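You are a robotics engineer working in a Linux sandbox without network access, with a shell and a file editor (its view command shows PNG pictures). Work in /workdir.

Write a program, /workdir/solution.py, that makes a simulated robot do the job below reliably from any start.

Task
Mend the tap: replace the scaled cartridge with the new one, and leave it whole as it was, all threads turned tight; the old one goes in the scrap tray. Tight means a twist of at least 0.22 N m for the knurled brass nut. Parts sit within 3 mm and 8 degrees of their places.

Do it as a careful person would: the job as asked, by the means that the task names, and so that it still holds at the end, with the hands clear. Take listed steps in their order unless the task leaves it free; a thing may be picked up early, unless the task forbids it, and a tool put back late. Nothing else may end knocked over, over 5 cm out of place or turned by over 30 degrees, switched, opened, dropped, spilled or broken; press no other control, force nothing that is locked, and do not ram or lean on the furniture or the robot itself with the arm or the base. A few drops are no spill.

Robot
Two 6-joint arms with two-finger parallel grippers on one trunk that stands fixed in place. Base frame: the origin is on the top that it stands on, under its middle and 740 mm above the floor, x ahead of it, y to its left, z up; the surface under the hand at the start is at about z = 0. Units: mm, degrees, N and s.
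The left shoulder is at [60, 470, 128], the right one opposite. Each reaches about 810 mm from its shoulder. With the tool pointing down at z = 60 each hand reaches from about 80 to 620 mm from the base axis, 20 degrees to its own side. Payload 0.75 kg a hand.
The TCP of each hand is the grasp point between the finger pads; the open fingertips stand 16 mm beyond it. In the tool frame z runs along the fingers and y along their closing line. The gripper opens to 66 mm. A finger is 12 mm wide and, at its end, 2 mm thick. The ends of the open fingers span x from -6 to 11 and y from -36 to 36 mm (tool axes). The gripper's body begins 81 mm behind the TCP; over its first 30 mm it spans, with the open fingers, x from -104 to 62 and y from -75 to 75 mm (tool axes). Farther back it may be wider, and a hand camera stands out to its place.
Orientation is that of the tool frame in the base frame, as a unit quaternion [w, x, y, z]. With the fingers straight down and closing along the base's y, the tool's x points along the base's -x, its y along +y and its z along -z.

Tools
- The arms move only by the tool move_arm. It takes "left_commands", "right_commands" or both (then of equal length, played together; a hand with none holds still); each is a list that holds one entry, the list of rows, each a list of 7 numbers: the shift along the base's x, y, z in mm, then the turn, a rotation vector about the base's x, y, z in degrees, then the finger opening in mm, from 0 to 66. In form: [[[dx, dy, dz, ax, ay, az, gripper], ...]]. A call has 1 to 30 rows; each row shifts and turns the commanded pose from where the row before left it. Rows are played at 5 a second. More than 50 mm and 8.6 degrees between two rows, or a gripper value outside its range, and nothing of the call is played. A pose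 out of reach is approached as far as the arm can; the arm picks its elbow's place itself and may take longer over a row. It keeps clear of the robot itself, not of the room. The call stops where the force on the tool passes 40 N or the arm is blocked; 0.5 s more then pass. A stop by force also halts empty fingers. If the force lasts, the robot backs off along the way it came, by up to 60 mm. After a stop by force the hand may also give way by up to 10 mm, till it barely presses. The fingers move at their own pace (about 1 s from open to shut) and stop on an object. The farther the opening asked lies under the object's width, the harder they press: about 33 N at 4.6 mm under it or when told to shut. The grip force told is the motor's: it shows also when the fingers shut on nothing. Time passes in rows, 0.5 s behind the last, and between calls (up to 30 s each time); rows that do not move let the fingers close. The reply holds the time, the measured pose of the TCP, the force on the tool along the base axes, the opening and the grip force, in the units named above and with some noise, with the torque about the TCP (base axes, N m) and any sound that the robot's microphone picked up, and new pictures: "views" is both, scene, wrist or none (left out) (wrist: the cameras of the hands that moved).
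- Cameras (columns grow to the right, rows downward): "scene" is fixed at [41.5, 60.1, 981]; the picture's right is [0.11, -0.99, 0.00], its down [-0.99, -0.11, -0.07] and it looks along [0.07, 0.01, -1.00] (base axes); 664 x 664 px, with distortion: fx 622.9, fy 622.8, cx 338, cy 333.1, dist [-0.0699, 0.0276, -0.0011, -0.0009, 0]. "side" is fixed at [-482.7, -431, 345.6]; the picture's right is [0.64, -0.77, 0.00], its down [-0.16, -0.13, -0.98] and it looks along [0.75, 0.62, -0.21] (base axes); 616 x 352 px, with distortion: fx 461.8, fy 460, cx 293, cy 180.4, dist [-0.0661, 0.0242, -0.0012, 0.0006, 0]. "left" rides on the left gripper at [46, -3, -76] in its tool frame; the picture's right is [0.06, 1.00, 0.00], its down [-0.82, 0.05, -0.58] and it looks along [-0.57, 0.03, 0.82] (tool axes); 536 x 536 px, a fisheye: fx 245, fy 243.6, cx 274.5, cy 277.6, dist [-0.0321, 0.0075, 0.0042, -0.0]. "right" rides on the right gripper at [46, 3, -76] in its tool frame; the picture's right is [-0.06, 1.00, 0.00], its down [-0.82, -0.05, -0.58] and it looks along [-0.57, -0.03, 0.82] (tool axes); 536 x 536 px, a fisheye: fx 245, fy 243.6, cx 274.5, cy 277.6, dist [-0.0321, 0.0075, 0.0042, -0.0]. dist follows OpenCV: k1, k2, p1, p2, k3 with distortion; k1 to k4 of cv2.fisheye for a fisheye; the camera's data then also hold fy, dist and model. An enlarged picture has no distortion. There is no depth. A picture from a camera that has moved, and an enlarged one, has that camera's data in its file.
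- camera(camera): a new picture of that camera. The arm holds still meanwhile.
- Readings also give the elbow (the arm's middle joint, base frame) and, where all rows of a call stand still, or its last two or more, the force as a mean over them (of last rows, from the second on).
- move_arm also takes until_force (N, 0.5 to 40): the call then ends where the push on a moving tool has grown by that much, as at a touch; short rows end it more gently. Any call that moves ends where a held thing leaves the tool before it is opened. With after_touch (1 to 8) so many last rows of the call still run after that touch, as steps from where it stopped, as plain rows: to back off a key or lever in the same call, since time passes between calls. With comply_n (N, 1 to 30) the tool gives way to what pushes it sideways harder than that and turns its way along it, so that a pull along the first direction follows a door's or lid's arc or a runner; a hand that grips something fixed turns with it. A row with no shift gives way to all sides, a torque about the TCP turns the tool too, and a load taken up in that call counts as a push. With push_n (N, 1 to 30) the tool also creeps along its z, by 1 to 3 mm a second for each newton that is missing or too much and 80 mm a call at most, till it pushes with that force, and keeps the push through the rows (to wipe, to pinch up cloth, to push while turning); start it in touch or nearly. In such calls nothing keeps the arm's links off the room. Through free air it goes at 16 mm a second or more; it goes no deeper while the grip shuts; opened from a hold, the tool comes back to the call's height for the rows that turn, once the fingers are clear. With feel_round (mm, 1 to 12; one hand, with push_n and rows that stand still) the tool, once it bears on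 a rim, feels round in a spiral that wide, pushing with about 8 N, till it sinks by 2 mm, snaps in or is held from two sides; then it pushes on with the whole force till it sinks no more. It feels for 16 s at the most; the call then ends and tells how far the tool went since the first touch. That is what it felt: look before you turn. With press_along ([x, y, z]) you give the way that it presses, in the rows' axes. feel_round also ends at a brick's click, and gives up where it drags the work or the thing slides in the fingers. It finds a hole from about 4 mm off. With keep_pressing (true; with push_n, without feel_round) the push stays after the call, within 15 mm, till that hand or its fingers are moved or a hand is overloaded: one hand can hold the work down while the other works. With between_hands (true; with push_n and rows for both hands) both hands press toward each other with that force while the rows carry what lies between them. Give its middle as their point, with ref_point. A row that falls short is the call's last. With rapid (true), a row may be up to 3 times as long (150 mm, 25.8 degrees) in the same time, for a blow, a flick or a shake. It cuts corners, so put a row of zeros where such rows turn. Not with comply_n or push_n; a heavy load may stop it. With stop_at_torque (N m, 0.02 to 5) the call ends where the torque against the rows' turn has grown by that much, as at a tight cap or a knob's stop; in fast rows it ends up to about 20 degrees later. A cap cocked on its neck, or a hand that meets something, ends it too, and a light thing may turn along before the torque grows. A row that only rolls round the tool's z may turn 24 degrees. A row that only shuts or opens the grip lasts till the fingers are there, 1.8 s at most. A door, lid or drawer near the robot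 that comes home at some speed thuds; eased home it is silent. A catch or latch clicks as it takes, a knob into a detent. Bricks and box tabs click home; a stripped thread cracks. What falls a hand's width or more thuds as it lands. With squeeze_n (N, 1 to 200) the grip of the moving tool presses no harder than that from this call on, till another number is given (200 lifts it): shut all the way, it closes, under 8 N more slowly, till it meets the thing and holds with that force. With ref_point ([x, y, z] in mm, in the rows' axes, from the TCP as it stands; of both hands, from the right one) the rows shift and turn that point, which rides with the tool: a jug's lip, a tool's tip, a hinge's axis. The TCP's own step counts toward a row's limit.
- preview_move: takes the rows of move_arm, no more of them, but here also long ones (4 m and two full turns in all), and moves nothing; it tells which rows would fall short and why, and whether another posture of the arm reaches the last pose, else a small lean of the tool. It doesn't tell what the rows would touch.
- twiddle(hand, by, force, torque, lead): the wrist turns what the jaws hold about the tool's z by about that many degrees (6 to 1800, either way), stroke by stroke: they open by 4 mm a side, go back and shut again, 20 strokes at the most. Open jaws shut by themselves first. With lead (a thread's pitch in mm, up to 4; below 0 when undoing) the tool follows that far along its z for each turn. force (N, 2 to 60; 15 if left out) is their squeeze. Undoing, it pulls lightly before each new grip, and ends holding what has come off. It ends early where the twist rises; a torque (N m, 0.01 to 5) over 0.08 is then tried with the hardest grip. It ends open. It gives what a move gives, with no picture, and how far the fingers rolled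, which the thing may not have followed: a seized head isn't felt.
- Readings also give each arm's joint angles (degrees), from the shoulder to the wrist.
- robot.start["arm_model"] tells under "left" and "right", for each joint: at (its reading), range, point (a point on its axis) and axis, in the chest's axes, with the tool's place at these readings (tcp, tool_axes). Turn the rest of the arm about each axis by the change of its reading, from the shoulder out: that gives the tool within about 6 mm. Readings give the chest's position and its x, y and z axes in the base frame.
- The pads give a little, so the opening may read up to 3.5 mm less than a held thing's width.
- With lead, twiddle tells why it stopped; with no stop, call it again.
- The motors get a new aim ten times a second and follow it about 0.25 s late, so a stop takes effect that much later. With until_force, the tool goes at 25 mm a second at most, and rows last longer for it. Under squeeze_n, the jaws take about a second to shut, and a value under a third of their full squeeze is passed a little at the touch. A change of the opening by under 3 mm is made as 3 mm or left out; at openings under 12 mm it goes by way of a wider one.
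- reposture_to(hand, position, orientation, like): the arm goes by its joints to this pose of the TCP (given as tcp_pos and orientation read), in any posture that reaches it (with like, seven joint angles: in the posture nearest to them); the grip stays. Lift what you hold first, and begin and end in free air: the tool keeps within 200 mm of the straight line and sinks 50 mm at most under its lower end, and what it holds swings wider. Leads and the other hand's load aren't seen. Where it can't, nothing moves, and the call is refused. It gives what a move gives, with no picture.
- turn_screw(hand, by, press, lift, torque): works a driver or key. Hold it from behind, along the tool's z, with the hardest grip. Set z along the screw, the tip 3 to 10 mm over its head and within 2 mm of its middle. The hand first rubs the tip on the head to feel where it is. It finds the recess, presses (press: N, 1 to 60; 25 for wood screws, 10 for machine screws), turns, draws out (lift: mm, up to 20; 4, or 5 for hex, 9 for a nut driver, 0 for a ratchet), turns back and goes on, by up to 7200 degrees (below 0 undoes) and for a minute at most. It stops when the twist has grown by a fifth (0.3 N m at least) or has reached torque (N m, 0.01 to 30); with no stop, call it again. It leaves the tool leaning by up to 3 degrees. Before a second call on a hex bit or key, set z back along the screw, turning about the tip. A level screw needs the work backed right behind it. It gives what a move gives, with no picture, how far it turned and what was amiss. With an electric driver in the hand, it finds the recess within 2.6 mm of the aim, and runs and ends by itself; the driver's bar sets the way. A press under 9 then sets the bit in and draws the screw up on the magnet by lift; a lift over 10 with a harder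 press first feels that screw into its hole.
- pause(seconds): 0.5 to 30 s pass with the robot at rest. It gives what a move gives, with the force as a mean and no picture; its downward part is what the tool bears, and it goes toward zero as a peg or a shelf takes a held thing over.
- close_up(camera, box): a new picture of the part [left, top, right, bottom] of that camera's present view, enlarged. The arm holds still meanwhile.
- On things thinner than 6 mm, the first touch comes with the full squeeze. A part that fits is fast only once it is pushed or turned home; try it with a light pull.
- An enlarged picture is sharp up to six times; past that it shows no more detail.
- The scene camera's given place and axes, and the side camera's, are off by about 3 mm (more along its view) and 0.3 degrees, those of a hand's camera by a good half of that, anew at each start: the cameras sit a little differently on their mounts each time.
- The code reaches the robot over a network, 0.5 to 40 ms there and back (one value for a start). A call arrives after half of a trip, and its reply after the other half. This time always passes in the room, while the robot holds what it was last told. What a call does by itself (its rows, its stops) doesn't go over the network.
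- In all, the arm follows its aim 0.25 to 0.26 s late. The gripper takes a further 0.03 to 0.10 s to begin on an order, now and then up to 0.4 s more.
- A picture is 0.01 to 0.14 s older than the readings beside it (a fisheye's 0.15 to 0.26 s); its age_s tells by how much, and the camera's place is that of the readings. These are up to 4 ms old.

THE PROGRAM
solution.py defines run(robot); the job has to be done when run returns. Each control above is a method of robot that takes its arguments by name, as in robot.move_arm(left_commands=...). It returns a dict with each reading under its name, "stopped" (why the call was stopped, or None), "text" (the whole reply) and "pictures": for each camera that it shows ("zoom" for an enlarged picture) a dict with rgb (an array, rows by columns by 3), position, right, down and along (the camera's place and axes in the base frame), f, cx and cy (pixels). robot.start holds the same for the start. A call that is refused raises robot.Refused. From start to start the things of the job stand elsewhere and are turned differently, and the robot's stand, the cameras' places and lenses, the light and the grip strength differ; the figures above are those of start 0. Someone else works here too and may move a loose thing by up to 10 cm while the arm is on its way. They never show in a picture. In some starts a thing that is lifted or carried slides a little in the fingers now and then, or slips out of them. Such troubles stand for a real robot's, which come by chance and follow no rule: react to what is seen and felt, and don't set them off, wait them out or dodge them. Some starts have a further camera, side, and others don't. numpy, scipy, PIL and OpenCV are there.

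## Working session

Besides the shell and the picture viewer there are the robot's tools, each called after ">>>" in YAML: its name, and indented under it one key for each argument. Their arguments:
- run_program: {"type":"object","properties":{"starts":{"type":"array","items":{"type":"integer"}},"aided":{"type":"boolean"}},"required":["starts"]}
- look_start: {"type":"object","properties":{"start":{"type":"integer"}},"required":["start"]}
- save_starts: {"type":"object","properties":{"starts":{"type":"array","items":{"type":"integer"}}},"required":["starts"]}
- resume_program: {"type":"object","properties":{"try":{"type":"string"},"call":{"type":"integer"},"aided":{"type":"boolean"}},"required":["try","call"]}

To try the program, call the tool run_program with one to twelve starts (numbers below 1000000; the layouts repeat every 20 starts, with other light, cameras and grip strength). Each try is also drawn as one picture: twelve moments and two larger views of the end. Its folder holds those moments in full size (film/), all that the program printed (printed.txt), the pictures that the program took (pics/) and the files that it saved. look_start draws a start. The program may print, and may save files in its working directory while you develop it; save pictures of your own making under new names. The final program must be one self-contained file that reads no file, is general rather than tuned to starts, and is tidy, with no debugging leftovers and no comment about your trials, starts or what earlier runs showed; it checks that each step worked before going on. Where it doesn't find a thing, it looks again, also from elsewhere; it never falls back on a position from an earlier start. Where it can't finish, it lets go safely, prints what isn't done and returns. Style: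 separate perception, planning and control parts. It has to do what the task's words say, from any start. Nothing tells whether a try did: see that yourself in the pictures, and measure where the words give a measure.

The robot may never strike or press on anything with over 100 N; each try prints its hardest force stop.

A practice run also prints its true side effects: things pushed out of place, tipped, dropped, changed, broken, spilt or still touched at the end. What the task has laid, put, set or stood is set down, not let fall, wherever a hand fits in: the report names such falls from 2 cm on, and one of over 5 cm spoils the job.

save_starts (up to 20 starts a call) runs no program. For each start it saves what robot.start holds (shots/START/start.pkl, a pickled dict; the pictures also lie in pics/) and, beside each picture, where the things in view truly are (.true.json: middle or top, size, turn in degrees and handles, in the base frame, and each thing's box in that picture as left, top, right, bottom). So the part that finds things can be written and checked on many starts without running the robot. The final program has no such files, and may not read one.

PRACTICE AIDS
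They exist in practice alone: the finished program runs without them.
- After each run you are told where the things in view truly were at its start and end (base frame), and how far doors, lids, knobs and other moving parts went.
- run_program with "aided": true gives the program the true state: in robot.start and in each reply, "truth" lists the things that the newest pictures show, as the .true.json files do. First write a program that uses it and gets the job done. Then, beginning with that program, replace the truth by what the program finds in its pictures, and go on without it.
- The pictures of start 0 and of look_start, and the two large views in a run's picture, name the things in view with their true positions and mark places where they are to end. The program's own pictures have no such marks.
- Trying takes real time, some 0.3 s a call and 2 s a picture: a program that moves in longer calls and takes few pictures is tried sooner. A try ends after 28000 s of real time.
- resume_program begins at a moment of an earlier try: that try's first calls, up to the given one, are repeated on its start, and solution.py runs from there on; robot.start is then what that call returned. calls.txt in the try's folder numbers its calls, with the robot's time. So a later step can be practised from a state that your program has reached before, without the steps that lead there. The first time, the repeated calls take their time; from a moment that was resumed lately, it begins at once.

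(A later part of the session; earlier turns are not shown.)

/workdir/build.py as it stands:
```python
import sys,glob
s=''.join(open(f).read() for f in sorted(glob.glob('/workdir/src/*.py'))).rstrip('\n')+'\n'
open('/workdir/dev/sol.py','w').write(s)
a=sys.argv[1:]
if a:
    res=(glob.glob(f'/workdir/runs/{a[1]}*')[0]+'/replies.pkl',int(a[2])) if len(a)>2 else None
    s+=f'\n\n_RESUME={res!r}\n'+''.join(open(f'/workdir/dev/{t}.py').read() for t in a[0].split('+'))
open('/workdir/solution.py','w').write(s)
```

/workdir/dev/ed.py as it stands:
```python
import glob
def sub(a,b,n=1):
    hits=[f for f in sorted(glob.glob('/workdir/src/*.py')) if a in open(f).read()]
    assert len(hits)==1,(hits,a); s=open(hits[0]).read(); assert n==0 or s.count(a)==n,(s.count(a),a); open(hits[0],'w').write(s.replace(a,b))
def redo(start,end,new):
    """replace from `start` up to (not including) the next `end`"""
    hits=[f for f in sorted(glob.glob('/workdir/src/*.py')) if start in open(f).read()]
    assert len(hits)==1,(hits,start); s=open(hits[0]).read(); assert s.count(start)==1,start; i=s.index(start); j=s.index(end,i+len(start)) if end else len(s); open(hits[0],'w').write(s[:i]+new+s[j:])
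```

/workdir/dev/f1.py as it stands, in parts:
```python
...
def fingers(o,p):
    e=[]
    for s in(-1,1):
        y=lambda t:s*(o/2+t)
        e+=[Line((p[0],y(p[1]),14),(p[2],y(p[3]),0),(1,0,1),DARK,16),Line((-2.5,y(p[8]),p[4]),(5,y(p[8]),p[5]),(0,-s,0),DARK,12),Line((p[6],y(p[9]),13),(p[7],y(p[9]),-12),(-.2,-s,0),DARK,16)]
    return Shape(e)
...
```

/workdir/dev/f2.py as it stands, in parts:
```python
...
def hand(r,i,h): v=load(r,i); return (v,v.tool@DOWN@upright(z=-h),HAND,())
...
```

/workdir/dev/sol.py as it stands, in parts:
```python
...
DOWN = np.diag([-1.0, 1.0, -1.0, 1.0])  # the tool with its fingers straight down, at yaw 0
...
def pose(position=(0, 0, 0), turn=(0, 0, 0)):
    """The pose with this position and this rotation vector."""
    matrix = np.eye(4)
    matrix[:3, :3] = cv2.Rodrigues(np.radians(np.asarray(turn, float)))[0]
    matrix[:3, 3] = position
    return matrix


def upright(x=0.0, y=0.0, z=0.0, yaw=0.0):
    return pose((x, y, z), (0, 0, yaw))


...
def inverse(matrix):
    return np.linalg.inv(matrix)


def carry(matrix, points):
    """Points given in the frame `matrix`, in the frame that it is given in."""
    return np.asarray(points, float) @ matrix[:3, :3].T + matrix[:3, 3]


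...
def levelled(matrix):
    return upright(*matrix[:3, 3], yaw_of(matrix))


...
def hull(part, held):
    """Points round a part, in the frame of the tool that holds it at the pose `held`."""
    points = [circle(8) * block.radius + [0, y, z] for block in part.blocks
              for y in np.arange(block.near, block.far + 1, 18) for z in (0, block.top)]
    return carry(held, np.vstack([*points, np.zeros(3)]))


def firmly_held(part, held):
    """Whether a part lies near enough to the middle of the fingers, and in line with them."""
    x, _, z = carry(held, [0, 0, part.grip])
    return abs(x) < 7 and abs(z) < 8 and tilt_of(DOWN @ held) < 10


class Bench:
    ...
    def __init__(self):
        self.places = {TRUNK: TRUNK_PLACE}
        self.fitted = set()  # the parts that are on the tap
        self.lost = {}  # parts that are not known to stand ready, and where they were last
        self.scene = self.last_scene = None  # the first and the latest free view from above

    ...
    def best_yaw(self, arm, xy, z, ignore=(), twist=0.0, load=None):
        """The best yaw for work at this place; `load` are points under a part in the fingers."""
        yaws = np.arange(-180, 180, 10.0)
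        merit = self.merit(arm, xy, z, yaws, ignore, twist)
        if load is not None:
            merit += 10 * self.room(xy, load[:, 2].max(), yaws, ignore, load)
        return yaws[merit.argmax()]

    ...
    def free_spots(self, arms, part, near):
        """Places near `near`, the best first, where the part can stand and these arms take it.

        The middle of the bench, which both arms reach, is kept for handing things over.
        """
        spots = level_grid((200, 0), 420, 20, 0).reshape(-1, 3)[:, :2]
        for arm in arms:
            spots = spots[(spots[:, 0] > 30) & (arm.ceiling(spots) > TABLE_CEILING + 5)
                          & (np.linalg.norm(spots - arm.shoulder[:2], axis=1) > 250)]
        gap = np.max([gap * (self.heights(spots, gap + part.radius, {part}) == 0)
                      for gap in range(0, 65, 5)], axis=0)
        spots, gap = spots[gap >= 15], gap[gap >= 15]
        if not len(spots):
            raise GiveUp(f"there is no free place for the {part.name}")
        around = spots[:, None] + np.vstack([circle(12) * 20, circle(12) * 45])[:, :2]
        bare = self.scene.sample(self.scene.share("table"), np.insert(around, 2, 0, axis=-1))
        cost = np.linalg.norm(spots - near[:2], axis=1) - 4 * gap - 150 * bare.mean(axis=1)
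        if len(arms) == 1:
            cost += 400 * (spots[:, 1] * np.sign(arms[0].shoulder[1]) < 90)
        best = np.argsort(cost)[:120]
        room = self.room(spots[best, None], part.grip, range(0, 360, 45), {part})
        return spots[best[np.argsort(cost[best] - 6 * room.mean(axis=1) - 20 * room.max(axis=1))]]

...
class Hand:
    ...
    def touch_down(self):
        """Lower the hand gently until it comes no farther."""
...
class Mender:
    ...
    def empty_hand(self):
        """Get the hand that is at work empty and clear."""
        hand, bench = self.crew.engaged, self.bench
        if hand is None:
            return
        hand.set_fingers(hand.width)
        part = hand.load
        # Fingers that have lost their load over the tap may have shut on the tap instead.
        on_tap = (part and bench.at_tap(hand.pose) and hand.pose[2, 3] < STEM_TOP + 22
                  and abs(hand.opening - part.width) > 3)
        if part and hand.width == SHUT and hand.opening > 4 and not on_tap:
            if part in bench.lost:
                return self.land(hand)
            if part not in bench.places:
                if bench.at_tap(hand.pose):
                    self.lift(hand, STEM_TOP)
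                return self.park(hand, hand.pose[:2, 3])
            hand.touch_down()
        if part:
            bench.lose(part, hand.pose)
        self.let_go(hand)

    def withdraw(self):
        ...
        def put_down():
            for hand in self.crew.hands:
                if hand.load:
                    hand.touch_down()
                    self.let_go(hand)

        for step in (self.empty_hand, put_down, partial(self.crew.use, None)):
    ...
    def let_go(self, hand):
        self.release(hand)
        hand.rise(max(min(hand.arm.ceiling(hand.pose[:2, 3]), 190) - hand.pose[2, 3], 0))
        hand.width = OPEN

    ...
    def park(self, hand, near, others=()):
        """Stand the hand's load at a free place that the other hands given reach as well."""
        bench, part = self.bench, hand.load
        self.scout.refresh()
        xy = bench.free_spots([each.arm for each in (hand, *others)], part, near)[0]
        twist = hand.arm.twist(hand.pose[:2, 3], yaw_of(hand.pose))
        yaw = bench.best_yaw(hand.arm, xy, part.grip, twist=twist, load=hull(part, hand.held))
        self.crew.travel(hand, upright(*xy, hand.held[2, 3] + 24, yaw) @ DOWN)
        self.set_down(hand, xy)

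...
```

>>> run_program:
  starts: [228,229,230,231,232,233,234,235,236,237,238,239]

```text
start 228: the program ran to its end; ended at 641 s after 385 calls; force stops 0; side effects: none; picture: runs/072_start228/film.png
truly, at the start (base frame, mm): cartridge middle [149.0, 88.0, 43.0], turned -117.0 degrees; chrome dome cover middle [271.0, 100.0, 87.0], turned -180.0 degrees; chrome tap lever middle [271.0, 132.0, 135.0], turned 180.0 degrees; scrap tray top [267.0, -133.0, 4.0], turned -81.0 degrees; tap leaflet middle [495.0, 309.0, 133.0], turned -90.0 degrees; scrap tray middle [267.0, -133.0, 15.0], turned -81.0 degrees
truly, at the end (base frame, mm): cartridge middle [271.0, 99.0, 91.0], turned -180.0 degrees; chrome dome cover middle [271.0, 100.0, 87.0], turned 180.0 degrees; chrome tap lever middle [271.0, 132.0, 135.0], turned 180.0 degrees; scaled cartridge middle [267.0, -137.0, 47.0], turned 150.0 degrees; scrap tray top [267.0, -133.0, 4.0], turned -81.0 degrees; tap leaflet middle [495.0, 309.0, 133.0], turned -90.0 degrees
  the left arm stopped: stopped in row 7 (left hand): the held thing left the tool; the commanded pose is now the measured one
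  the new cartridge has shifted in the fingers
The tap is mended.

start 229: the program ran to its end; ended at 608 s after 366 calls; force stops 0; side effects: none; picture: runs/072_start229/film.png
truly, at the start (base frame, mm): cartridge middle [207.0, 20.0, 43.0], turned 7.0 degrees; chrome dome cover middle [271.0, 100.0, 87.0], turned -180.0 degrees; chrome tap lever middle [271.0, 132.0, 135.0], turned -180.0 degrees; scrap tray top [349.0, -110.0, 4.0], turned 83.0 degrees; scrap tray middle [349.0, -110.0, 15.0], turned 83.0 degrees; tap leaflet middle [609.0, 193.0, 133.0], turned -96.0 degrees
truly, at the end (base frame, mm): cartridge middle [271.0, 99.0, 91.0], turned 179.0 degrees; chrome dome cover middle [271.0, 100.0, 87.0], turned 180.0 degrees; chrome tap lever middle [270.0, 132.0, 135.0], turned -179.0 degrees; scaled cartridge middle [350.0, -112.0, 47.0], turned 141.0 degrees; scrap tray top [349.0, -110.0, 4.0], turned 83.0 degrees
The tap is mended.

start 230: the program ran to its end; ended at 600 s after 366 calls; force stops 0; side effects: none; picture: runs/072_start230/film.png
truly, at the start (base frame, mm): cartridge middle [302.0, 137.0, 43.0], turned 23.0 degrees; chrome dome cover middle [171.0, 100.0, 87.0], turned -180.0 degrees; chrome tap lever middle [171.0, 132.0, 135.0], turned 180.0 degrees; scrap tray top [116.0, -171.0, 4.0], turned 125.0 degrees; tap leaflet middle [464.0, 115.0, 133.0], turned -90.0 degrees
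truly, at the end (base frame, mm): cartridge middle [171.0, 99.0, 91.0], turned -180.0 degrees; chrome dome cover middle [171.0, 100.0, 87.0], turned -174.0 degrees; chrome tap lever middle [171.0, 132.0, 135.0], turned -179.0 degrees; scaled cartridge middle [116.0, -172.0, 47.0], turned 169.0 degrees; scrap tray top [116.0, -171.0, 4.0], turned 125.0 degrees
The tap is mended.

start 231: the program ran to its end; ended at 1010 s after 545 calls; force stops 0; side effects: tap lever is still touched; picture: runs/072_start231/film.png
truly, at the start (base frame, mm): cartridge middle [5.0, -92.0, 43.0], turned 13.0 degrees; chrome dome cover middle [171.0, 50.0, 87.0], turned -180.0 degrees; chrome tap lever middle [171.0, 82.0, 135.0], turned 180.0 degrees; scrap tray top [276.0, -134.0, 4.0], turned -55.0 degrees; tap leaflet middle [446.0, 267.0, 133.0], turned -82.0 degrees; scrap tray middle [276.0, -134.0, 15.0], turned -55.0 degrees
truly, at the end (base frame, mm): cartridge middle [171.0, 49.0, 91.0], turned -180.0 degrees; knurled brass nut middle [171.0, 50.0, 88.0], turned -2.0 degrees; chrome dome cover middle [171.0, 50.0, 87.0], turned 179.0 degrees; chrome tap lever middle [239.0, 476.0, 292.0], turned -94.0 degrees; scaled cartridge middle [276.0, -134.0, 47.0], turned 150.0 degrees; scrap tray top [276.0, -134.0, 4.0], turned -55.0 degrees; tap leaflet middle [446.0, 267.0, 133.0], turned -82.0 degrees
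  the right arm stopped: stopped in row 23 (right hand): the held thing left the tool; the commanded pose is now the measured one
  the lever has shifted in the fingers
  the left arm stopped: the arm would meet the robot's body
  the left arm stopped: the arm would meet the robot's body
  the left arm stopped: the arm would meet the robot's body
  the left arm stopped: the arm would meet the robot's body
  the left arm stopped: the arm would meet the robot's body
  the left arm stopped: the arm would meet the robot's body
  the left arm stopped: the arm would meet the robot's body
  the left arm stopped: the arm would meet the robot's body
  the left arm stopped: the arm would meet the robot's body
Stopped: it went wrong again and again. Not done: fit the lever; move the hands clear.

start 232: the program ran to its end; ended at 576 s after 350 calls; force stops 0; side effects: none; picture: runs/072_start232/film.png
truly, at the start (base frame, mm): cartridge middle [285.0, 149.0, 43.0], turned -146.0 degrees; chrome dome cover middle [171.0, 100.0, 87.0], turned -180.0 degrees; chrome tap lever middle [171.0, 132.0, 135.0], turned 180.0 degrees; scrap tray top [112.0, -143.0, 4.0], turned -68.0 degrees; tap leaflet middle [468.0, 133.0, 133.0], turned -95.0 degrees
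truly, at the end (base frame, mm): cartridge middle [171.0, 98.0, 91.0], turned 179.0 degrees; chrome dome cover middle [171.0, 100.0, 87.0], turned 179.0 degrees; chrome tap lever middle [170.0, 132.0, 135.0], turned -178.0 degrees; scaled cartridge middle [111.0, -147.0, 47.0], turned 170.0 degrees; scrap tray top [112.0, -143.0, 4.0], turned -68.0 degrees
The tap is mended.

start 233: the program ran to its end; ended at 587 s after 372 calls; force stops 0; side effects: none; picture: runs/072_start233/film.png
truly, at the start (base frame, mm): cartridge middle [174.0, 118.0, 43.0], turned 171.0 degrees; chrome dome cover middle [271.0, 100.0, 87.0], turned -180.0 degrees; chrome tap lever middle [271.0, 132.0, 135.0], turned -180.0 degrees; scrap tray top [288.0, -104.0, 4.0], turned 24.0 degrees; scrap tray middle [288.0, -104.0, 15.0], turned 24.0 degrees; tap leaflet middle [507.0, 155.0, 133.0], turned -90.0 degrees
truly, at the end (base frame, mm): cartridge middle [271.0, 99.0, 91.0], turned -180.0 degrees; chrome dome cover middle [271.0, 100.0, 87.0], turned -179.0 degrees; chrome tap lever middle [270.0, 132.0, 135.0], turned -178.0 degrees; scaled cartridge middle [288.0, -106.0, 47.0], turned 150.0 degrees; scrap tray top [288.0, -104.0, 4.0], turned 24.0 degrees
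The tap is mended.

start 234: the program ran to its end; ended at 658 s after 385 calls; force stops 0; side effects: none; picture: runs/072_start234/film.png
truly, at the start (base frame, mm): cartridge middle [385.0, -82.0, 43.0], turned -154.0 degrees; chrome dome cover middle [271.0, 0.0, 87.0], turned -180.0 degrees; chrome tap lever middle [271.0, 32.0, 135.0], turned 180.0 degrees; scrap tray top [249.0, -162.0, 4.0], turned 5.0 degrees; scrap tray middle [249.0, -162.0, 15.0], turned 5.0 degrees; tap leaflet middle [528.0, 210.0, 133.0], turned -88.0 degrees
truly, at the end (base frame, mm): cartridge middle [271.0, -1.0, 91.0], turned -180.0 degrees; chrome dome cover middle [271.0, 0.0, 87.0], turned -138.0 degrees; chrome tap lever middle [271.0, 32.0, 135.0], turned 179.0 degrees; scaled cartridge middle [250.0, -167.0, 47.0], turned 149.0 degrees; scrap tray top [249.0, -162.0, 4.0], turned 5.0 degrees; tap leaflet middle [528.0, 210.0, 133.0], turned -88.0 degrees; scrap tray middle [249.0, -162.0, 15.0], turned 5.0 degrees
  the dome cover does not stand where it was
The tap is mended.

start 235: the program ran to its end; ended at 613 s after 367 calls; force stops 0; side effects: none; picture: runs/072_start235/film.png
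truly, at the start (base frame, mm): cartridge middle [106.0, -45.0, 43.0], turned 159.0 degrees; chrome dome cover middle [221.0, 50.0, 87.0], turned -180.0 degrees; chrome tap lever middle [221.0, 82.0, 135.0], turned -180.0 degrees; scrap tray top [276.0, -107.0, 4.0], turned -93.0 degrees; tap leaflet middle [463.0, 79.0, 133.0], turned -89.0 degrees; scrap tray middle [276.0, -107.0, 15.0], turned -93.0 degrees
truly, at the end (base frame, mm): cartridge middle [221.0, 49.0, 91.0], turned 179.0 degrees; chrome dome cover middle [221.0, 50.0, 87.0], turned 178.0 degrees; chrome tap lever middle [221.0, 82.0, 135.0], turned 180.0 degrees; scaled cartridge middle [273.0, -111.0, 47.0], turned 149.0 degrees; scrap tray top [276.0, -107.0, 4.0], turned -93.0 degrees
The tap is mended.

start 236: the program ran to its end; ended at 652 s after 401 calls; force stops 0; side effects: none; picture: runs/072_start236/film.png
truly, at the start (base frame, mm): cartridge middle [332.0, -26.0, 43.0], turned -69.0 degrees; chrome dome cover middle [271.0, 50.0, 87.0], turned -180.0 degrees; chrome tap lever middle [271.0, 82.0, 135.0], turned -180.0 degrees; scrap tray top [190.0, -223.0, 4.0], turned -89.0 degrees; scrap tray middle [190.0, -223.0, 15.0], turned -89.0 degrees; tap leaflet middle [655.0, 32.0, 133.0], turned -86.0 degrees
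truly, at the end (base frame, mm): cartridge middle [271.0, 49.0, 91.0], turned 179.0 degrees; chrome dome cover middle [271.0, 50.0, 87.0], turned 177.0 degrees; chrome tap lever middle [270.0, 82.0, 135.0], turned -179.0 degrees; scaled cartridge middle [190.0, -224.0, 47.0], turned 150.0 degrees; scrap tray top [190.0, -223.0, 4.0], turned -89.0 degrees; scrap tray middle [190.0, -223.0, 15.0], turned -89.0 degrees
The tap is mended.

start 237: the program ran to its end; ended at 598 s after 374 calls; force stops 0; side effects: none; picture: runs/072_start237/film.png
truly, at the start (base frame, mm): cartridge middle [45.0, 216.0, 43.0], turned 125.0 degrees; chrome dome cover middle [121.0, 100.0, 87.0], turned -180.0 degrees; chrome tap lever middle [121.0, 132.0, 135.0], turned 180.0 degrees; scrap tray top [46.0, -159.0, 4.0], turned -62.0 degrees; tap leaflet middle [501.0, 192.0, 133.0], turned -85.0 degrees
truly, at the end (base frame, mm): cartridge middle [121.0, 99.0, 91.0], turned 179.0 degrees; chrome dome cover middle [121.0, 100.0, 87.0], turned -177.0 degrees; chrome tap lever middle [121.0, 132.0, 135.0], turned -180.0 degrees; scaled cartridge middle [48.0, -167.0, 47.0], turned 180.0 degrees; scrap tray top [46.0, -159.0, 4.0], turned -62.0 degrees; tap leaflet middle [501.0, 192.0, 133.0], turned -85.0 degrees
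The tap is mended.

start 238: the program ran to its end; ended at 642 s after 387 calls; force stops 0; side effects: none; picture: runs/072_start238/film.png
truly, at the start (base frame, mm): cartridge middle [284.0, 207.0, 43.0], turned 99.0 degrees; chrome dome cover middle [221.0, 50.0, 87.0], turned -180.0 degrees; chrome tap lever middle [221.0, 82.0, 135.0], turned 180.0 degrees; scrap tray top [186.0, -234.0, 4.0], turned -67.0 degrees; tap leaflet middle [575.0, 178.0, 133.0], turned -78.0 degrees; scrap tray middle [186.0, -234.0, 15.0], turned -67.0 degrees
truly, at the end (base frame, mm): cartridge middle [221.0, 49.0, 91.0], turned 179.0 degrees; chrome dome cover middle [221.0, 50.0, 87.0], turned 73.0 degrees; chrome tap lever middle [222.0, 82.0, 135.0], turned 179.0 degrees; scaled cartridge middle [186.0, -231.0, 47.0], turned 150.0 degrees; scrap tray top [186.0, -234.0, 4.0], turned -67.0 degrees; scrap tray middle [186.0, -234.0, 15.0], turned -67.0 degrees
  the dome cover does not stand where it was
The tap is mended.

start 239: the program ran to its end; ended at 595 s after 370 calls; force stops 0; side effects: none; picture: runs/072_start239/film.png
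truly, at the start (base frame, mm): cartridge middle [330.0, 35.0, 43.0], turned 45.0 degrees; chrome dome cover middle [221.0, 100.0, 87.0], turned -180.0 degrees; chrome tap lever middle [221.0, 132.0, 135.0], turned 180.0 degrees; scrap tray top [274.0, -94.0, 4.0], turned 179.0 degrees; tap leaflet middle [528.0, 119.0, 133.0], turned -108.0 degrees
truly, at the end (base frame, mm): cartridge middle [221.0, 99.0, 91.0], turned -180.0 degrees; chrome dome cover middle [221.0, 100.0, 87.0], turned 173.0 degrees; chrome tap lever middle [221.0, 132.0, 135.0], turned 179.0 degrees; scaled cartridge middle [273.0, -94.0, 47.0], turned 151.0 degrees; scrap tray top [274.0, -94.0, 4.0], turned 179.0 degrees
The tap is mended.
```

```bash
cd /workdir; awk '/lever has shifted/{f=1} f' runs/072_start231/log.txt | grep -v "match lever s0.[0-4]" | cut -c1-190 | head -70; grep -n "match lever" runs/072_start231/log.txt | cut -c1-130 | sed -n 1,45p
```

```text
  the lever has shifted in the fingers
    c469 set_fingers[0.0] x1 [166.6  46.8 167.7] y-91 o38.9 M-0.05 under [166.1  49.8 156.1]
   #143 t889 search scrap tray (radial,130) s0.56 [ 290. -154.    0.] y124.0 t0.0
   #144 t893 match lever s0.52 [ 61.6 159.2  20. ] y-16.4 t22.4 d[-0.1  0.1 -6.7 -6.6 -0.3 -1.3]
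   #145 t893 match lever s0.52 [ 61.6 159.2  20. ] y-16.4 t22.4 d[-0.1  0.1 -6.7 -6.6 -0.3 -1.3]
   #146 t893 match lever s0.52 [ 60.  151.3  17.1] y-15.2 t33.3 d[ -0.3  -1.2 -11.1  -2.5  -0.3   0.3]
   #155 t893 match lever s0.52 [ 60.4 153.1  16.7] y-15.8 t35.0 d[ 0.1 -2.8 -4.5 -4.1 -1.  -0.1]
   #158 t893 match lever s0.53 [ 59.8 151.4  16.7] y-15.2 t32.7 d[-0.6  1.7 -1.9 -1.9  0.2  0.2]
   #163 t893 match lever s0.82 [ 60.8 153.    8.4] y-14.2 t23.8 d[ 0.7 -6.3 -6.  -8.  -0.7  0.8]
    c475 touch_down x1 [ 58.8 156.   37. ] y-100 o38.9 M-0.08 under [ 59.3 162.5   7.5]
  the left arm stopped: the arm would meet the robot's body
    c476 set_fingers[0.0] x1 [ 58.7 155.8  37. ] y-100 o38.9 M-0.03 under [ 59.2 162.3   7.5]
   #164 t898 search scrap tray (radial,130) s0.61 [ 264.3 -113.7    0. ] y124.0 t0.0
   #165 t906 match lever s0.78 [ 61.2 154.3  25.1] y-14.1 t23.9 d[ 0.  -0.4  0.  -0.9 -0.1 -0. ]
    c483 touch_down x1 [ 59.1 153.7  39.9] y-100 o38.9 M-0.06 under [ 59.5 160.   10.5]
  the left arm stopped: the arm would meet the robot's body
    c484 set_fingers[0.0] x1 [ 59.  153.7  39.7] y-100 o38.9 M-0.05 under [ 59.4 159.9  10.3]
   #166 t910 search scrap tray (radial,130) s0.61 [ 264.3 -113.7    0. ] y124.0 t0.0
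   #167 t918 match lever s0.76 [ 60.3 152.2  25.8] y-16.5 t27.9 d[-0.4 -0.9 -0.  -3.7  0.6 -1.7]
  the left arm stopped: the arm would meet the robot's body
    c491 set_fingers[0.0] x1 [ 60.  153.8  41. ] y-100 o38.6 M-0.04 under [ 60.3 159.3  11.5]
   #168 t921 search scrap tray (radial,130) s0.61 [ 264.3 -113.7    0. ] y124.0 t0.0
   #169 t929 match lever s0.75 [ 59.2 153.7  23.9] y-16.7 t26.0 d[ 0.1  0.8 -0.   1.7 -0.1 -0.2]
  the left arm stopped: the arm would meet the robot's body
    c498 set_fingers[0.0] x1 [ 58.4 155.2  40.4] y-101 o38.6 M-0.07 under [ 58.9 161.3  10.8]
   #170 t931 search scrap tray (radial,130) s0.61 [ 264.3 -113.7    0. ] y124.0 t0.0
   #171 t940 match lever s0.78 [ 61.4 154.4  25.4] y-16.4 t25.1 d[-0.1  0.4 -0.1  1.   0.2 -0.2]
    c505 touch_down x1 [ 58.3 153.4  40.6] y-100 o38.6 M-0.07 under [ 58.7 160.   10.9]
  the left arm stopped: the arm would meet the robot's body
    c506 set_fingers[0.0] x1 [ 58.3 153.2  40.6] y-100 o38.6 M-0.06 under [ 58.6 159.7  10.9]
   #172 t943 search scrap tray (radial,130) s0.61 [ 264.3 -113.7    0. ] y124.0 t0.0
   #173 t952 match lever s0.73 [ 58.  153.5  23.8] y-16.6 t27.3 d[ 0.3 -0.9  0.  -2.2 -0.6  0.2]
  the left arm stopped: the arm would meet the robot's body
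    c513 set_fingers[0.0] x1 [ 59.5 154.3  41.5] y-100 o38.6 M-0.05 under [ 60.1 160.3  12. ]
   #174 t954 search scrap tray (radial,130) s0.61 [ 264.3 -113.7    0. ] y124.0 t0.0
   #175 t962 match lever s0.74 [ 58.7 153.5  24.9] y-17.2 t27.1 d[ 0.2  0.2 -0.   0.3 -0.5 -0.1]
  the left arm stopped: the arm would meet the robot's body
    c520 set_fingers[0.0] x1 [ 59.7 154.6  41.2] y-101 o38.6 M-0.04 under [ 60.3 160.9  11.7]
   #176 t965 search scrap tray (radial,130) s0.61 [ 264.3 -113.7    0. ] y124.0 t0.0
   #177 t973 match lever s0.74 [ 58.9 153.4  24.4] y-17.0 t28.4 d[-0.  -0.6 -0.  -1.5 -0.   0. ]
  the left arm stopped: the arm would meet the robot's body
    c527 set_fingers[0.0] x1 [ 58.7 153.8  41.1] y-101 o38.6 M-0.03 under [ 59.  159.   11.5]
   #178 t976 search scrap tray (radial,130) s0.61 [ 264.3 -113.7    0. ] y124.0 t0.0
   #179 t984 match lever s0.75 [ 59.9 153.2  24.2] y-16.8 t26.8 d[ 0.1  0.7 -0.   1.6 -0.3 -0.2]
  the left arm stopped: the arm would meet the robot's body
Stopped: it went wrong again and again. Not done: fit the lever; move the hands clear.
    c534 set_fingers[0.0] x1 [ 59.2 153.4  41.2] y-101 o38.6 M-0.06 under [ 59.7 159.5  11.6]
   #180 t986 search scrap tray (radial,130) s0.61 [ 264.3 -113.7    0. ] y124.0 t0.0
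   #181 t995 match lever s0.74 [ 60.3 153.7  23.9] y-17.0 t27.7 d[ 0.2 -0.3 -0.1 -0.8 -0.4  0. ]
    c541 touch_down x1 [ 59.3 155.   40.1] y-101 o38.6 M-0.01 under [ 59.7 160.8  10.5]
22:   #15 t31 match lever s0.74 [165.9  46.6 116.8] y-1.4 t0.0 d[-0.3  0.3 -0.2 -0.  -0.  -0.5]
29:   #18 t43 match lever s0.83 [ 63.6 159.6  30.1] y-19.3 t0.5 d[-0.2  0.4  1.1  0.2 -0.4  0.3]
33:   #20 t53 match lever s0.75 [ 59.2 161.1   0.6] y-19.5 t0.1 d[ 1.6  0.6  0.6 -0.1 -0.   0.5]
296:   #114 t871 match lever s0.77 [ 59.  161.5   0.5] y-19.5 t0.1 d[-0.3  0.3 -0.1 -0.  -0.1  0.5]
300:   #115 t884 match lever s0.43 [167.   48.3 148.1] y-3.2 t3.3 d[-0.4  1.6 -1.6  2.7  0.7 -2.2]
301:   #116 t884 match lever s0.43 [167.   48.3 148.1] y-3.2 t3.3 d[-0.4  1.6 -1.6  2.7  0.7 -2.2]
302:   #117 t884 match lever s0.35 [166.9  44.6 148.5] y-2.7 t10.0 d[-0.4  3.  -1.1  4.6 -0.1 -1.8]
303:   #118 t884 match lever s0.35 [166.9  49.3 147.9] y-2.2 t10.1 d[-0.5 -2.6 -1.8 -5.5  1.7 -1.3]
304:   #119 t884 match lever s0.27 [167.8  40.6 148.7] y-1.9 t5.3 d[ 0.6  0.9 -1.   4.8 -0.3 -0.9]
305:   #120 t884 match lever s0.30 [168.8  40.6 148. ] y-3.4 t10.3 d[ 1.6  6.  -0.7  4.3  0.5 -2.4]
306:   #121 t884 match lever s0.26 [167.   46.3 149.6] y-0.8 t14.8 d[-0.4  1.7 -1.2 -0.7  0.7  0.3]
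307:   #122 t884 match lever s0.35 [167.1  58.7 148.3] y-2.7 t2.7 d[-0.5  5.  -1.5  1.4  1.8 -1.7]
308:   #123 t884 match lever s0.52 [166.9  49.5 156. ] y-5.7 t14.6 d[-0.5 -1.   5.7  0.  -1.  -4.6]
309:   #124 t884 match lever s0.38 [167.2  60.5 147.2] y-1.7 t15.5 d[-0.4  1.2 -3.6  0.   0.4 -0.7]
310:   #125 t884 match lever s0.41 [167.1  48.  147.1] y-2.8 t6.3 d[-0.3  1.3  4.4  5.8  0.7 -1.8]
311:   #126 t884 match lever s0.39 [167.2  43.8 145.6] y-2.9 t5.1 d[-0.1  1.1  2.7  9.7 -1.4 -2.1]
312:   #127 t884 match lever s0.40 [167.2  47.2 145.2] y-2.6 t11.3 d[-0.2 -3.6  2.9 -4.1  0.  -1.6]
313:   #128 t884 match lever s0.44 [167.1  44.4 142.9] y-4.4 t6.6 d[-0.2  4.7  0.3  6.2 -0.2 -3.4]
314:   #129 t884 match lever s0.27 [167.8  36.9 140.5] y-0.9 t12.4 d[ 0.6  2.5 -2.1  2.2 -0.3 -0. ]
315:   #130 t884 match lever s0.42 [167.1  44.5 141.9] y-3.6 t12.4 d[-0.2 -0.3 -1.3 -3.  -0.2 -2.5]
316:   #131 t884 match lever s0.42 [166.6  57.4 145.7] y-5.2 t5.2 d[-0.9  3.7  3.   4.7  0.1 -4.2]
317:   #132 t884 match lever s0.33 [169.   48.7 145.1] y1.6 t19.7 d[ 1.6 -0.7  1.6 -5.2 -0.   2.3]
318:   #133 t884 match lever s0.39 [167.   60.7 147.1] y-0.9 t17.6 d[-0.6  3.2  2.9  2.1  1.4  0.2]
319:   #134 t884 match lever s0.38 [169.2  51.1 138. ] y-3.5 t1.5 d[ 1.8  4.3  2.3 -1.5  0.8 -2.5]
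320:   #135 t884 match lever s0.25 [168.8  42.9 134.1] y-0.9 t15.5 d[ 1.5  1.3 -1.9 -0.9 -0.2 -0. ]
321:   #136 t884 match lever s0.37 [169.9  54.8 137.2] y-0.4 t17.1 d[ 2.5  3.5 -0.   1.7 -0.3  0.7]
322:   #137 t884 match lever s0.37 [167.4  39.8 137.5] y-2.1 t7.6 d[ 0.2  0.1  1.8  7.1  0.8 -1.1]
323:   #138 t884 match lever s0.25 [167.8  34.3 138.1] y-0.4 t13.7 d[ 0.7 -1.3  1.7  0.9  0.2  0.5]
324:   #139 t884 match lever s0.42 [166.9  44.2 141.6] y-3.4 t13.0 d[-0.4  1.2  5.2 -2.5  0.6 -2.4]
325:   #140 t884 match lever s0.29 [167.3  54.6 135.5] y-2.7 t3.2 d[-0.1  0.8 -0.2  2.7 -0.7 -1.7]
326:   #141 t884 match lever s0.25 [167.5  47.5 139.3] y-1.7 t9.9 d[ 0.2 -2.3  2.5  4.7 -0.7 -0.8]
327:   #142 t884 match lever s0.34 [168.3  63.  128.9] y-1.2 t22.9 d[ 0.8  2.4 -8.4  7.5 -0.7 -0.1]
331:   #144 t893 match lever s0.52 [ 61.6 159.2  20. ] y-16.4 t22.4 d[-0.1  0.1 -6.7 -6.6 -0.3 -1.3]
332:   #145 t893 match lever s0.52 [ 61.6 159.2  20. ] y-16.4 t22.4 d[-0.1  0.1 -6.7 -6.6 -0.3 -1.3]
333:   #146 t893 match lever s0.52 [ 60.  151.3  17.1] y-15.2 t33.3 d[ -0.3  -1.2 -11.1  -2.5  -0.3   0.3]
334:   #147 t893 match lever s0.23 [ 62.9 161.5  26.2] y-14.5 t3.6 d[ 1.1 -2.1 -1.4 -2.8  0.5 -0.1]
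335:   #148 t893 match lever s0.22 [ 61.4 154.9  22.7] y-14.4 t13.9 d[ 0.4  2.  -3.4  1.9  0.3  0.1]
336:   #149 t893 match lever s0.37 [ 60.  150.4  21.3] y-15.4 t38.5 d[-0.3  2.  -4.5 -7.6 -1.1  0.5]
337:   #150 t893 match lever s0.21 [ 61.  156.1  27.9] y-15.1 t4.0 d[ 0.1 -0.8  0.3 -3.2  0.1 -0.7]
338:   #151 t893 match lever s0.43 [ 62.1 161.4  19.6] y-13.8 t17.4 d[ 0.5 -4.4 -8.2 -1.5 -0.4  0.8]
339:   #152 t893 match lever s0.25 [ 60.7 161.9  24. ] y-13.2 t28.8 d[-1.1 -1.7 -3.3  2.  -0.2  1.7]
340:   #153 t893 match lever s0.38 [ 64.  168.9  21.5] y-16.1 t0.8 d[ 0.8 -1.6 -5.9  1.1  0.6 -1.8]
341:   #154 t893 match lever s0.42 [ 61.8 158.9  15.6] y-15.2 t15.4 d[ 0.3 -0.8 -4.2  0.3  0.4 -0.5]
342:   #155 t893 match lever s0.52 [ 60.4 153.1  16.7] y-15.8 t35.0 d[ 0.1 -2.8 -4.5 -4.1 -1.  -0.1]
343:   #156 t893 match lever s0.45 [ 62.1 162.8  16.8] y-16.0 t8.5 d[-0.1 -1.  -3.7 -7.8  0.2 -1.4]
```

View /workdir/runs/072_start231/film.png

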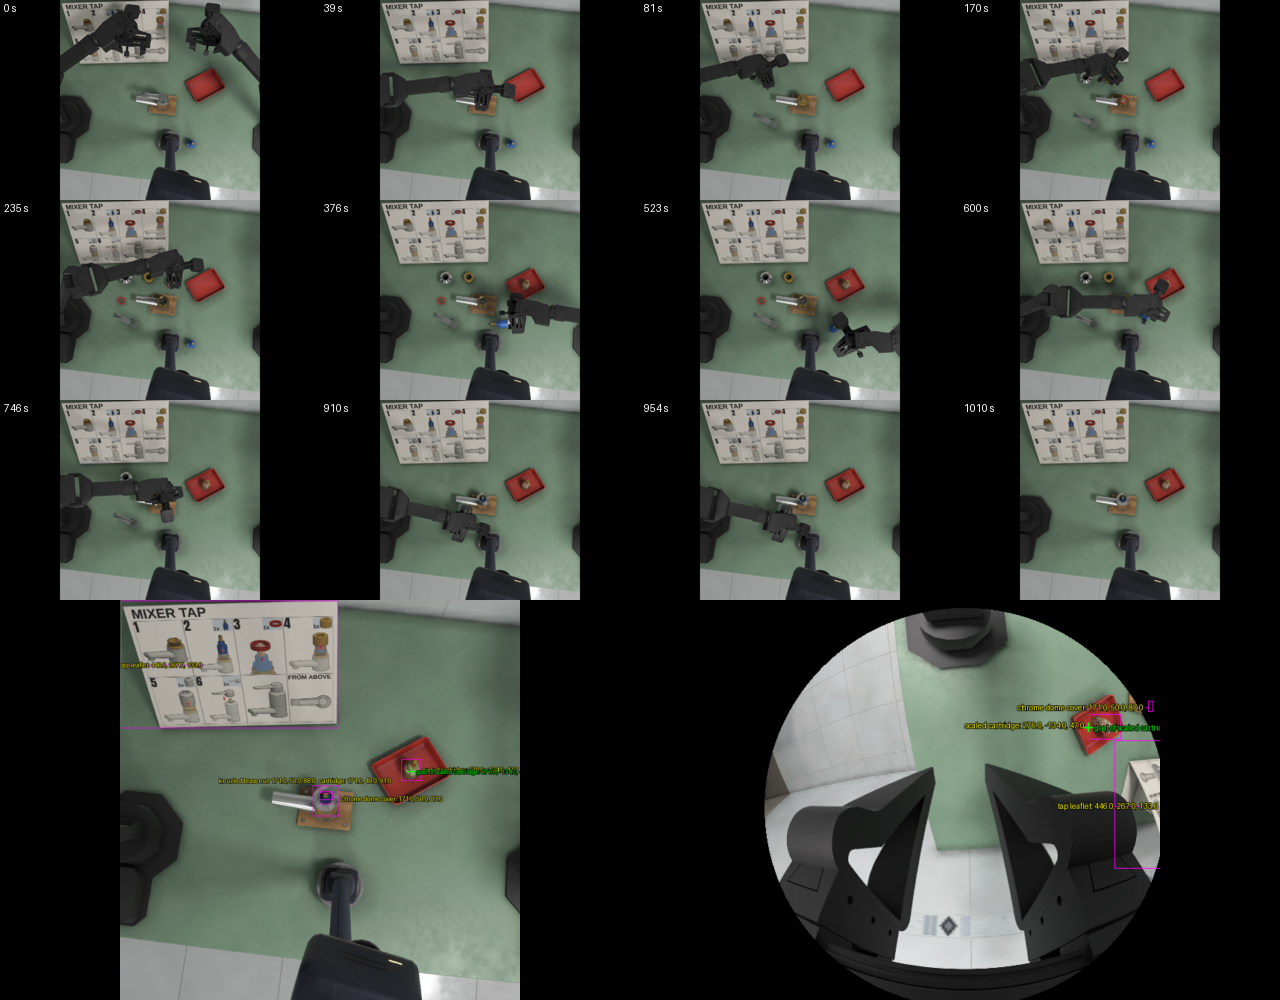

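```bash
cd /workdir/dev; cat > e.py <<'E'
from ed import *
sub('''def firmly_held(part, held):''','''def righted(held, points):
    """Where these points of a downward tool come to when it leans to stand its load upright."""
    return carry(DOWN @ levelled(DOWN @ held) @ inverse(held), points)


def firmly_held(part, held):''')
sub('''        self.scene = self.last_scene = None''','''        self.shunned = []  # places where the handling of a part has gone wrong
        self.scene = self.last_scene = None''')
sub('''        if len(arms) == 1:
            cost +=''','''        cost += 300 * sum(np.linalg.norm(spots - xy, axis=1) < 70 for xy in self.shunned)
        if len(arms) == 1:
            cost +=''')
sub('''`load` are points under a part in the fingers."""''','''`load` are points of a hand with a part in it."""''')
sub('''        yaw = bench.best_yaw(hand.arm, xy, part.grip, twist=twist, load=hull(part, hand.held))
''','''        yaw = bench.best_yaw(hand.arm, xy, part.grip, twist=twist,
                             load=righted(hand.held, hand.underside))
''')
sub('''and not on_tap:
            if part in bench.lost:''','''and not on_tap:
            bench.shunned.append(hand.pose[:2, 3])
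            if part in bench.lost:''')
sub('''                if hand.load:
                    hand.touch_down()
                    self.let_go(hand)''','''                if hand.load:
                    with suppress(Mishap):
                        hand.touch_down()
                    self.let_go(hand)''')
E
python e.py; cd ..; awk 'length>100' src/*.py; cat dev/dbg.py | head -90; sed -n '460,472p' runs/072_start231/calls.txt | cut -c1-150
```

```text
import pickle as _pk, os as _os, time as _time, sys as _sys
np.set_printoptions(precision=1,suppress=True,linewidth=170)
_N={}; _LOG=[]; _ST={'robot':None,'truth':None,'t':0,'calls':0,'n':0}
for _k,_v in list(globals().items()):
    if isinstance(_v,Part): _N[id(_v.shape)]=_N[id(_v.contour)]=_v.name
    elif isinstance(_v,Shape): _N[id(_v)]=_k
def _overlay(view,shape,placed,hid,txt):
    im=(255*(view.rgb[...,::-1]/255.)**.8).astype(np.uint8).copy()
    if shape is not None and placed is not None:
        tc=inverse(view.pose)@placed; P=shape.outline(inverse(tc)[:3,3],[(o,inverse(w)@placed) for o,w in hid])[0]; L=carry(tc,P); L=L[view.shows(L)]
        for u in view.pixels(L): cv2.circle(im,tuple(np.round(u*8).astype(int).tolist()),9,(255,0,255),-1,cv2.LINE_AA,3)
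    elif placed is not None:
        u=view.pixels(carry(inverse(view.pose),placed[:3,3])); cv2.circle(im,tuple(np.clip(u,-999,999).astype(int).tolist()),8,(255,0,255),1)
    cv2.putText(im,txt,(4,40),0,.7,(0,255,255),2); _os.makedirs('dbg',exist_ok=True); cv2.imwrite(f"dbg/{_ST['n']:03d}.jpg",im); _ST['n']+=1
def _vd(view): return dict(rgb=cv2.imencode('.png',view.rgb)[1],**{k:v for k,v in view.__dict__.items() if k not in('rgb','smooth','chroma','shares')})
def _tr(name):
    key={'new cartridge':'cartridge','scaled cartridge':'scaled','dome cover':'dome'}.get(name,name)
    for t in _ST['truth'] or []:
        if 'centre' in t and (t['name']==key if key=='cartridge' else key in t['name'] and key!='tap'): return f" true {t['centre'][:2]} z{t['foot_top_z'][0]} y{t['yaw']} t{t['tilt']}"
    return ''
def _p(M): return f"{M[:3,3]} y{yaw_of(M):.1f} t{tilt_of(M):.1f}"
_match=match
def match(view,shape,guess,cov,hiders=()):
    m=_match(view,shape,guess,cov,hiders); name=_N.get(id(shape),'tap')
    print(f"   #{_ST['n']} t{_ST['t']:.0f} match {name} s{m.support:.2f} {_p(m.pose)} d{six(inverse(guess)@m.pose)}{_tr(name)}")
    _LOG.append(dict(n=_ST['n'],kind='match',name=name,view=_vd(view),guess=guess,cov=cov,pose=m.pose,support=m.support,hiders=[(_N.get(id(s)),p) for s,p in hiders],truth=_ST['truth'],by=_sys._getframe(1).f_code.co_name))
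    _overlay(view,shape,m.pose,hiders,f"{name} {m.support:.2f}"); return m
_search=search
def search(view,thing,centre,reach,*a,**k):
    s,p=_search(view,thing,centre,reach,*a,**k)
    print(f"   #{_ST['n']} t{_ST['t']:.0f} search {thing.name} ({view.lens},{reach}) s{s:.2f} {p is not None and _p(p)}{_tr(thing.name)}")
    _LOG.append(dict(n=_ST['n'],kind='search',name=thing.name,view=_vd(view),centre=centre,reach=reach,pose=p,score=s,truth=_ST['truth']))
    _overlay(view,None,p,(),f"{thing.name} {s:.2f}"); return s,p
_find=Likeness.find
def _dfind(self,on_tap):
    s,p=_find(self,on_tap)
    print(f"   #{_ST['n']} t{_ST['t']:.0f} !! likeness {self.part.name} at {self.point} s{s:.2f} mid{carry(p,self.part.middle)} t{tilt_of(p):.0f}{_tr(self.part.name)}")
    _LOG.append(dict(n=_ST['n'],kind='likeness',name=self.part.name,views=[_vd(v) for v in self.views],point=self.point,pose=p,score=s,hiders=[(_N.get(id(a)),b) for a,b in self.hiders],truth=_ST['truth']))
    _overlay(self.views[0],self.part.contour,p,self.hiders,f"like {self.part.name} {s:.2f}"); return s,p
Likeness.find=_dfind
_swing=Crew.swing_in
def _dswing(self,hand,ways):
    t=_swing(self,hand,ways); print(f"    c{_ST['calls']} t{_ST['t']:.0f} !! swing_in {hand.side} "+('NONE' if t is None else f"{t[:3,3]} y{yaw_of(t):.0f} lean{lean_of(t):.0f}"+(f" left{tilt_of(t@hand.held):.0f}" if hand.load else ''))); return t
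Crew.swing_in=_dswing
_can=Hand.can_follow
def _dcan(self,poses):
    r=_can(self,poses)
    if not r: print('    !! preview:',_REC[-1][1]['text'][:200])
    return r
Hand.can_follow=_dcan
_lug=find_lug
def find_lug(view,placed):
    r=_lug(view,placed); print(f"   lug {r is not None and yaw_of(r):.0f}{_tr('new cartridge')}"); return r
_cal=Arm.calibrate
def _calibrate(self,view,seen,tap,dev):
    _cal(self,view,seen,tap,dev); p=self.tap; r,into,w=self.sightings[-1]
    res=[carry(into@inverse(self.forward(r+self.offsets)@self.mount)@p,[0,0,110])-[0,0,110] for r,into,w in self.sightings]
    print('   cal',self.offsets,six(inverse(self.given_mount)@self.finger_mount)[:3],six(inverse(self.finger_mount)@self.mount)[:3],_p(p),'res',res[-1],f'{np.abs(res).max():.1f}'); return p
Arm.calibrate=_calibrate
def _wrap(cls,name):
    f=getattr(cls,name)
    def g(self,*a,**k):
        c=_ST['calls']
        try: return f(self,*a,**k)
        finally:
            ex=f" under {(self.pose@self.held)[:3,3]}" if self.load else ''
            if name=='settle': ex=f" miss {step_between(self.pose,a[0])}"
            print(f"    c{_ST['calls']} {name}{[round(float(x),1) for x in a if np.isscalar(x)] or ''} x{_ST['calls']-c} {self.pose[:3,3]} y{yaw_of(self.pose):.0f} o{self.opening} M{-self.torque:.2f}{ex}")
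    setattr(cls,name,g)
for _n in('settle','touch_down','stir','roll','set_fingers'): _wrap(Hand,_n)
def _pack(rep):
    rep=dict(rep); rep['pictures']={k:{**p,'rgb':cv2.imencode('.png',p['rgb'])[1]} for k,p in (rep.get('pictures') or {}).items()}; return rep
def _unpack(rep):
    rep=dict(rep); rep['pictures']={k:{**p,'rgb':cv2.imdecode(p['rgb'],1)} for k,p in rep['pictures'].items()}; return rep
_REC=[]
class _Robot:
    def __init__(s,r):
        s.r=r; s.start=r.start; s.Refused=r.Refused; s.old=[]; s.f=open('trace.txt','w',buffering=1)
        if _RESUME:
            s.old=_pk.load(open(_RESUME[0],'rb'))[:_RESUME[1]+1]; s.start=_unpack(s.old[0][1])
            if s.old[-1][0]=='move_arm': s.old[-1]=('move_arm',_pack({**s.old[-1][1],**r.start,'pictures':{}}))
        _REC.append(('start',_pack(s.start)))
    def __getattr__(s,n):
        def f(**k):
            _ST['calls']+=1; c=_ST['calls']
            if c<len(s.old):
                assert s.old[c][0]==n,(c,n,s.old[c][0]); rep=_unpack(s.old[c][1])
            else: rep=getattr(s.r,n)(**k)
            _REC.append((n,_pack(rep))); _ST['t']=rep.get('time',_ST['t'])
            if rep.get('pictures'): _ST['truth']=rep.get('truth')
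460 873.1 s move_arm
461 875.3 s move_arm
462 876.4 s move_arm
463 877.6 s move_arm
464 878.7 s move_arm
465 880.0 s move_arm
466 881.4 s move_arm
467 884.5 s move_arm
468 884.6 s close_up
469 887.6 s move_arm
470 888.7 s move_arm
471 888.8 s camera
472 892.9 s move_arm
```

```bash
cd /workdir; python build.py dbg 072_start231 467
```

```text
(no output)
```

>>> resume_program:
  try: "072_start231"
  call: 467

```text
start 231: the program ran to its end; ended at 981 s after 43 calls; force stops 0; side effects: none; picture: runs/073_start231/film.png
truly, at the start (base frame, mm): cartridge middle [5.0, -92.0, 43.0], turned 13.0 degrees; chrome dome cover middle [171.0, 50.0, 87.0], turned -180.0 degrees; chrome tap lever middle [171.0, 82.0, 135.0], turned 180.0 degrees; scrap tray top [276.0, -134.0, 4.0], turned -55.0 degrees; tap leaflet middle [446.0, 267.0, 133.0], turned -82.0 degrees; scrap tray middle [276.0, -134.0, 15.0], turned -55.0 degrees
truly, at the end (base frame, mm): cartridge middle [171.0, 49.0, 91.0], turned -180.0 degrees; chrome dome cover middle [171.0, 50.0, 87.0], turned 179.0 degrees; chrome tap lever middle [170.0, 82.0, 135.0], turned -178.0 degrees; scaled cartridge middle [276.0, -134.0, 47.0], turned 150.0 degrees; scrap tray top [276.0, -134.0, 4.0], turned -55.0 degrees; tap leaflet middle [446.0, 267.0, 133.0], turned -82.0 degrees
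  the right arm stopped: stopped in row 23 (right hand): the held thing left the tool; the commanded pose is now the measured one
  the lever has shifted in the fingers
The tap is mended.
```

```bash
cd /workdir; ps aux --sort=-%cpu | head -5 | cut -c1-150; ls -la --time-style=full-iso runs/073_start231 | head -20; awk '/lever has shifted/{f=1} f' runs/073_start231/log.txt | grep -v "match lever s0.[0-4]" | cut -c1-170 | head -20; df -h /workdir | tail -1
```

```text
USER       PID %CPU %MEM    VSZ   RSS TTY      STAT START   TIME COMMAND
root         1  0.7  0.3  68524 15588 ?        S<Ll Dec24   9:08 /process_api --firecracker-init --addr 0.0.0.0:2024 --max-ws-buffer-size 32768 --bloc
root     18715  0.2  0.0      0     0 ?        I    08:53   0:00 [kdamond.0]
root     18733  0.2  0.0      0     0 ?        I    08:58   0:00 [kworker/0:1-virtio_vsock]
total 99004
drwxr-xr-x   5 agent agent     4096 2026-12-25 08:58:27.411897600 +0000 .
drwxr-xr-x 335 agent agent    12288 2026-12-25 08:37:22.779954393 +0000 ..
-rw-r--r--   1 agent agent    10555 1970-01-01 00:00:00.000000000 +0000 calls.txt
drwxr-xr-x   2 agent agent     4096 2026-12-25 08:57:48.491899347 +0000 dbg
drwxr-xr-x   2 agent agent     4096 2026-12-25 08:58:27.395897600 +0000 film
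-rw-r--r--   1 agent agent   881454 1970-01-01 00:00:00.000000000 +0000 film.png
-rw-r--r--   1 agent agent 67879138 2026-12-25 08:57:53.071899142 +0000 log.pkl
-rw-r--r--   1 agent agent    33990 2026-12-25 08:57:52.999899145 +0000 log.txt
drwxr-xr-x   2 agent agent     4096 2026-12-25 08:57:48.364461862 +0000 pics
-rw-r--r--   1 agent agent      188 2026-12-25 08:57:53.107899140 +0000 printed.txt
-rw-r--r--   1 agent agent 32358040 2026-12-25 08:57:53.107899140 +0000 replies.pkl
-rw-r--r--   1 agent agent   117563 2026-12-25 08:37:22.788504179 +0000 solution.py
-rw-r--r--   1 agent agent    48429 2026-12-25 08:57:52.999899145 +0000 trace.txt
  the lever has shifted in the fingers
    c469 set_fingers[0.0] x1 [168.2  45.1 167.7] y-91 o38.9 M-0.03 under [168.4  63.5 133.7]
   #143 t919 search scrap tray (radial,130) s0.57 [ 290. -154.    0.] y124.0 t0.0
   #146 t923 match lever s0.57 [ 60.7 162.9  33. ] y-6.3 t2.2 d[-0.6 -1.8  5.4 -9.4  1.5  4.6]
   #152 t923 match lever s0.53 [ 61.1 162.8  32.9] y-8.1 t2.2 d[-0.2 -8.7  6.3 -9.4  0.7  2.9]
   #155 t923 match lever s0.57 [ 60.8 162.8  32.9] y-6.4 t2.2 d[-0.4 -0.8 12.2 -9.5  1.3  4.6]
    c477 touch_down x3 [ 57.9 147.5  38. ] y-100 o38.9 M0.02 under [ 58.5 153.3   5.2]
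    c479 set_fingers[58.9] x1 [ 57.9 149.4  37.6] y-100 o58.9 M-0.01 under [ 58.6 155.5   4.9]
   #172 t937 search lever (None,25) s0.91 [ 58.5 141.8   0. ] y-12.0 t0.0
   #173 t937 match lever s0.70 [ 59.4 141.6   0.8] y-12.5 t0.1 d[ 0.9 -0.   0.8 -0.1 -0.  -0.5]
   #174 t940 search lever (None,25) s0.92 [ 59.4 141.6   0.8] y-12.0 t0.0
   #175 t940 match lever s0.76 [ 59.6 141.6   0.6] y-12.4 t0.2 d[ 0.2  0.1 -0.3 -0.1 -0.2 -0.4]
    c485 settle x1 [ 58.6 142.1  71.2] y-102 o58.9 M0.06 miss [ 1.  -0.5  0.4  0.3 -0.3 -0.1]
    c489 settle x3 [ 59.1 140.5  17.9] y-103 o58.9 M-0.00 miss [0.5 1.1 0.7 0.1 0.  0.2]
    c490 set_fingers[0.0] x1 [ 59.2 140.6  18. ] y-103 o36.5 M-0.02 under [ 59.2 140.6   0. ]
   #176 t953 match lever s0.74 [165.8  44.8 150.7] y-1.4 t0.8 d[-0.1  0.4 -0.3 -1.2 -0.2 -0.7]
   #177 t953 match tap s0.75 [166.1  46.4   0.2] y-0.9 t0.2 d[ 0.  -0.2  0.2  0.2 -0.  -0.1]
   cal [ 0.4  0.2  0.3  0.7  0.  -1.4] [1.2 3.1 0.1] [-0.7 -0.1  0. ] [166.1  46.5   0. ] y-0.8 t0.0 res [ 0.   0.4 -0.2] 1.4
    c495 settle x2 [166.8  45.  165.8] y-90 o36.5 M-0.02 miss [-0.5  0.7  0.5 -0.4 -0.1 -0. ]
    c498 settle x3 [166.3  45.9 154.9] y-90 o36.5 M-0.07 miss [ 0.1 -0.2  0.4 -0.3 -0.2 -0.3]
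/dev/vda        252G   31G   51G  38% /
```

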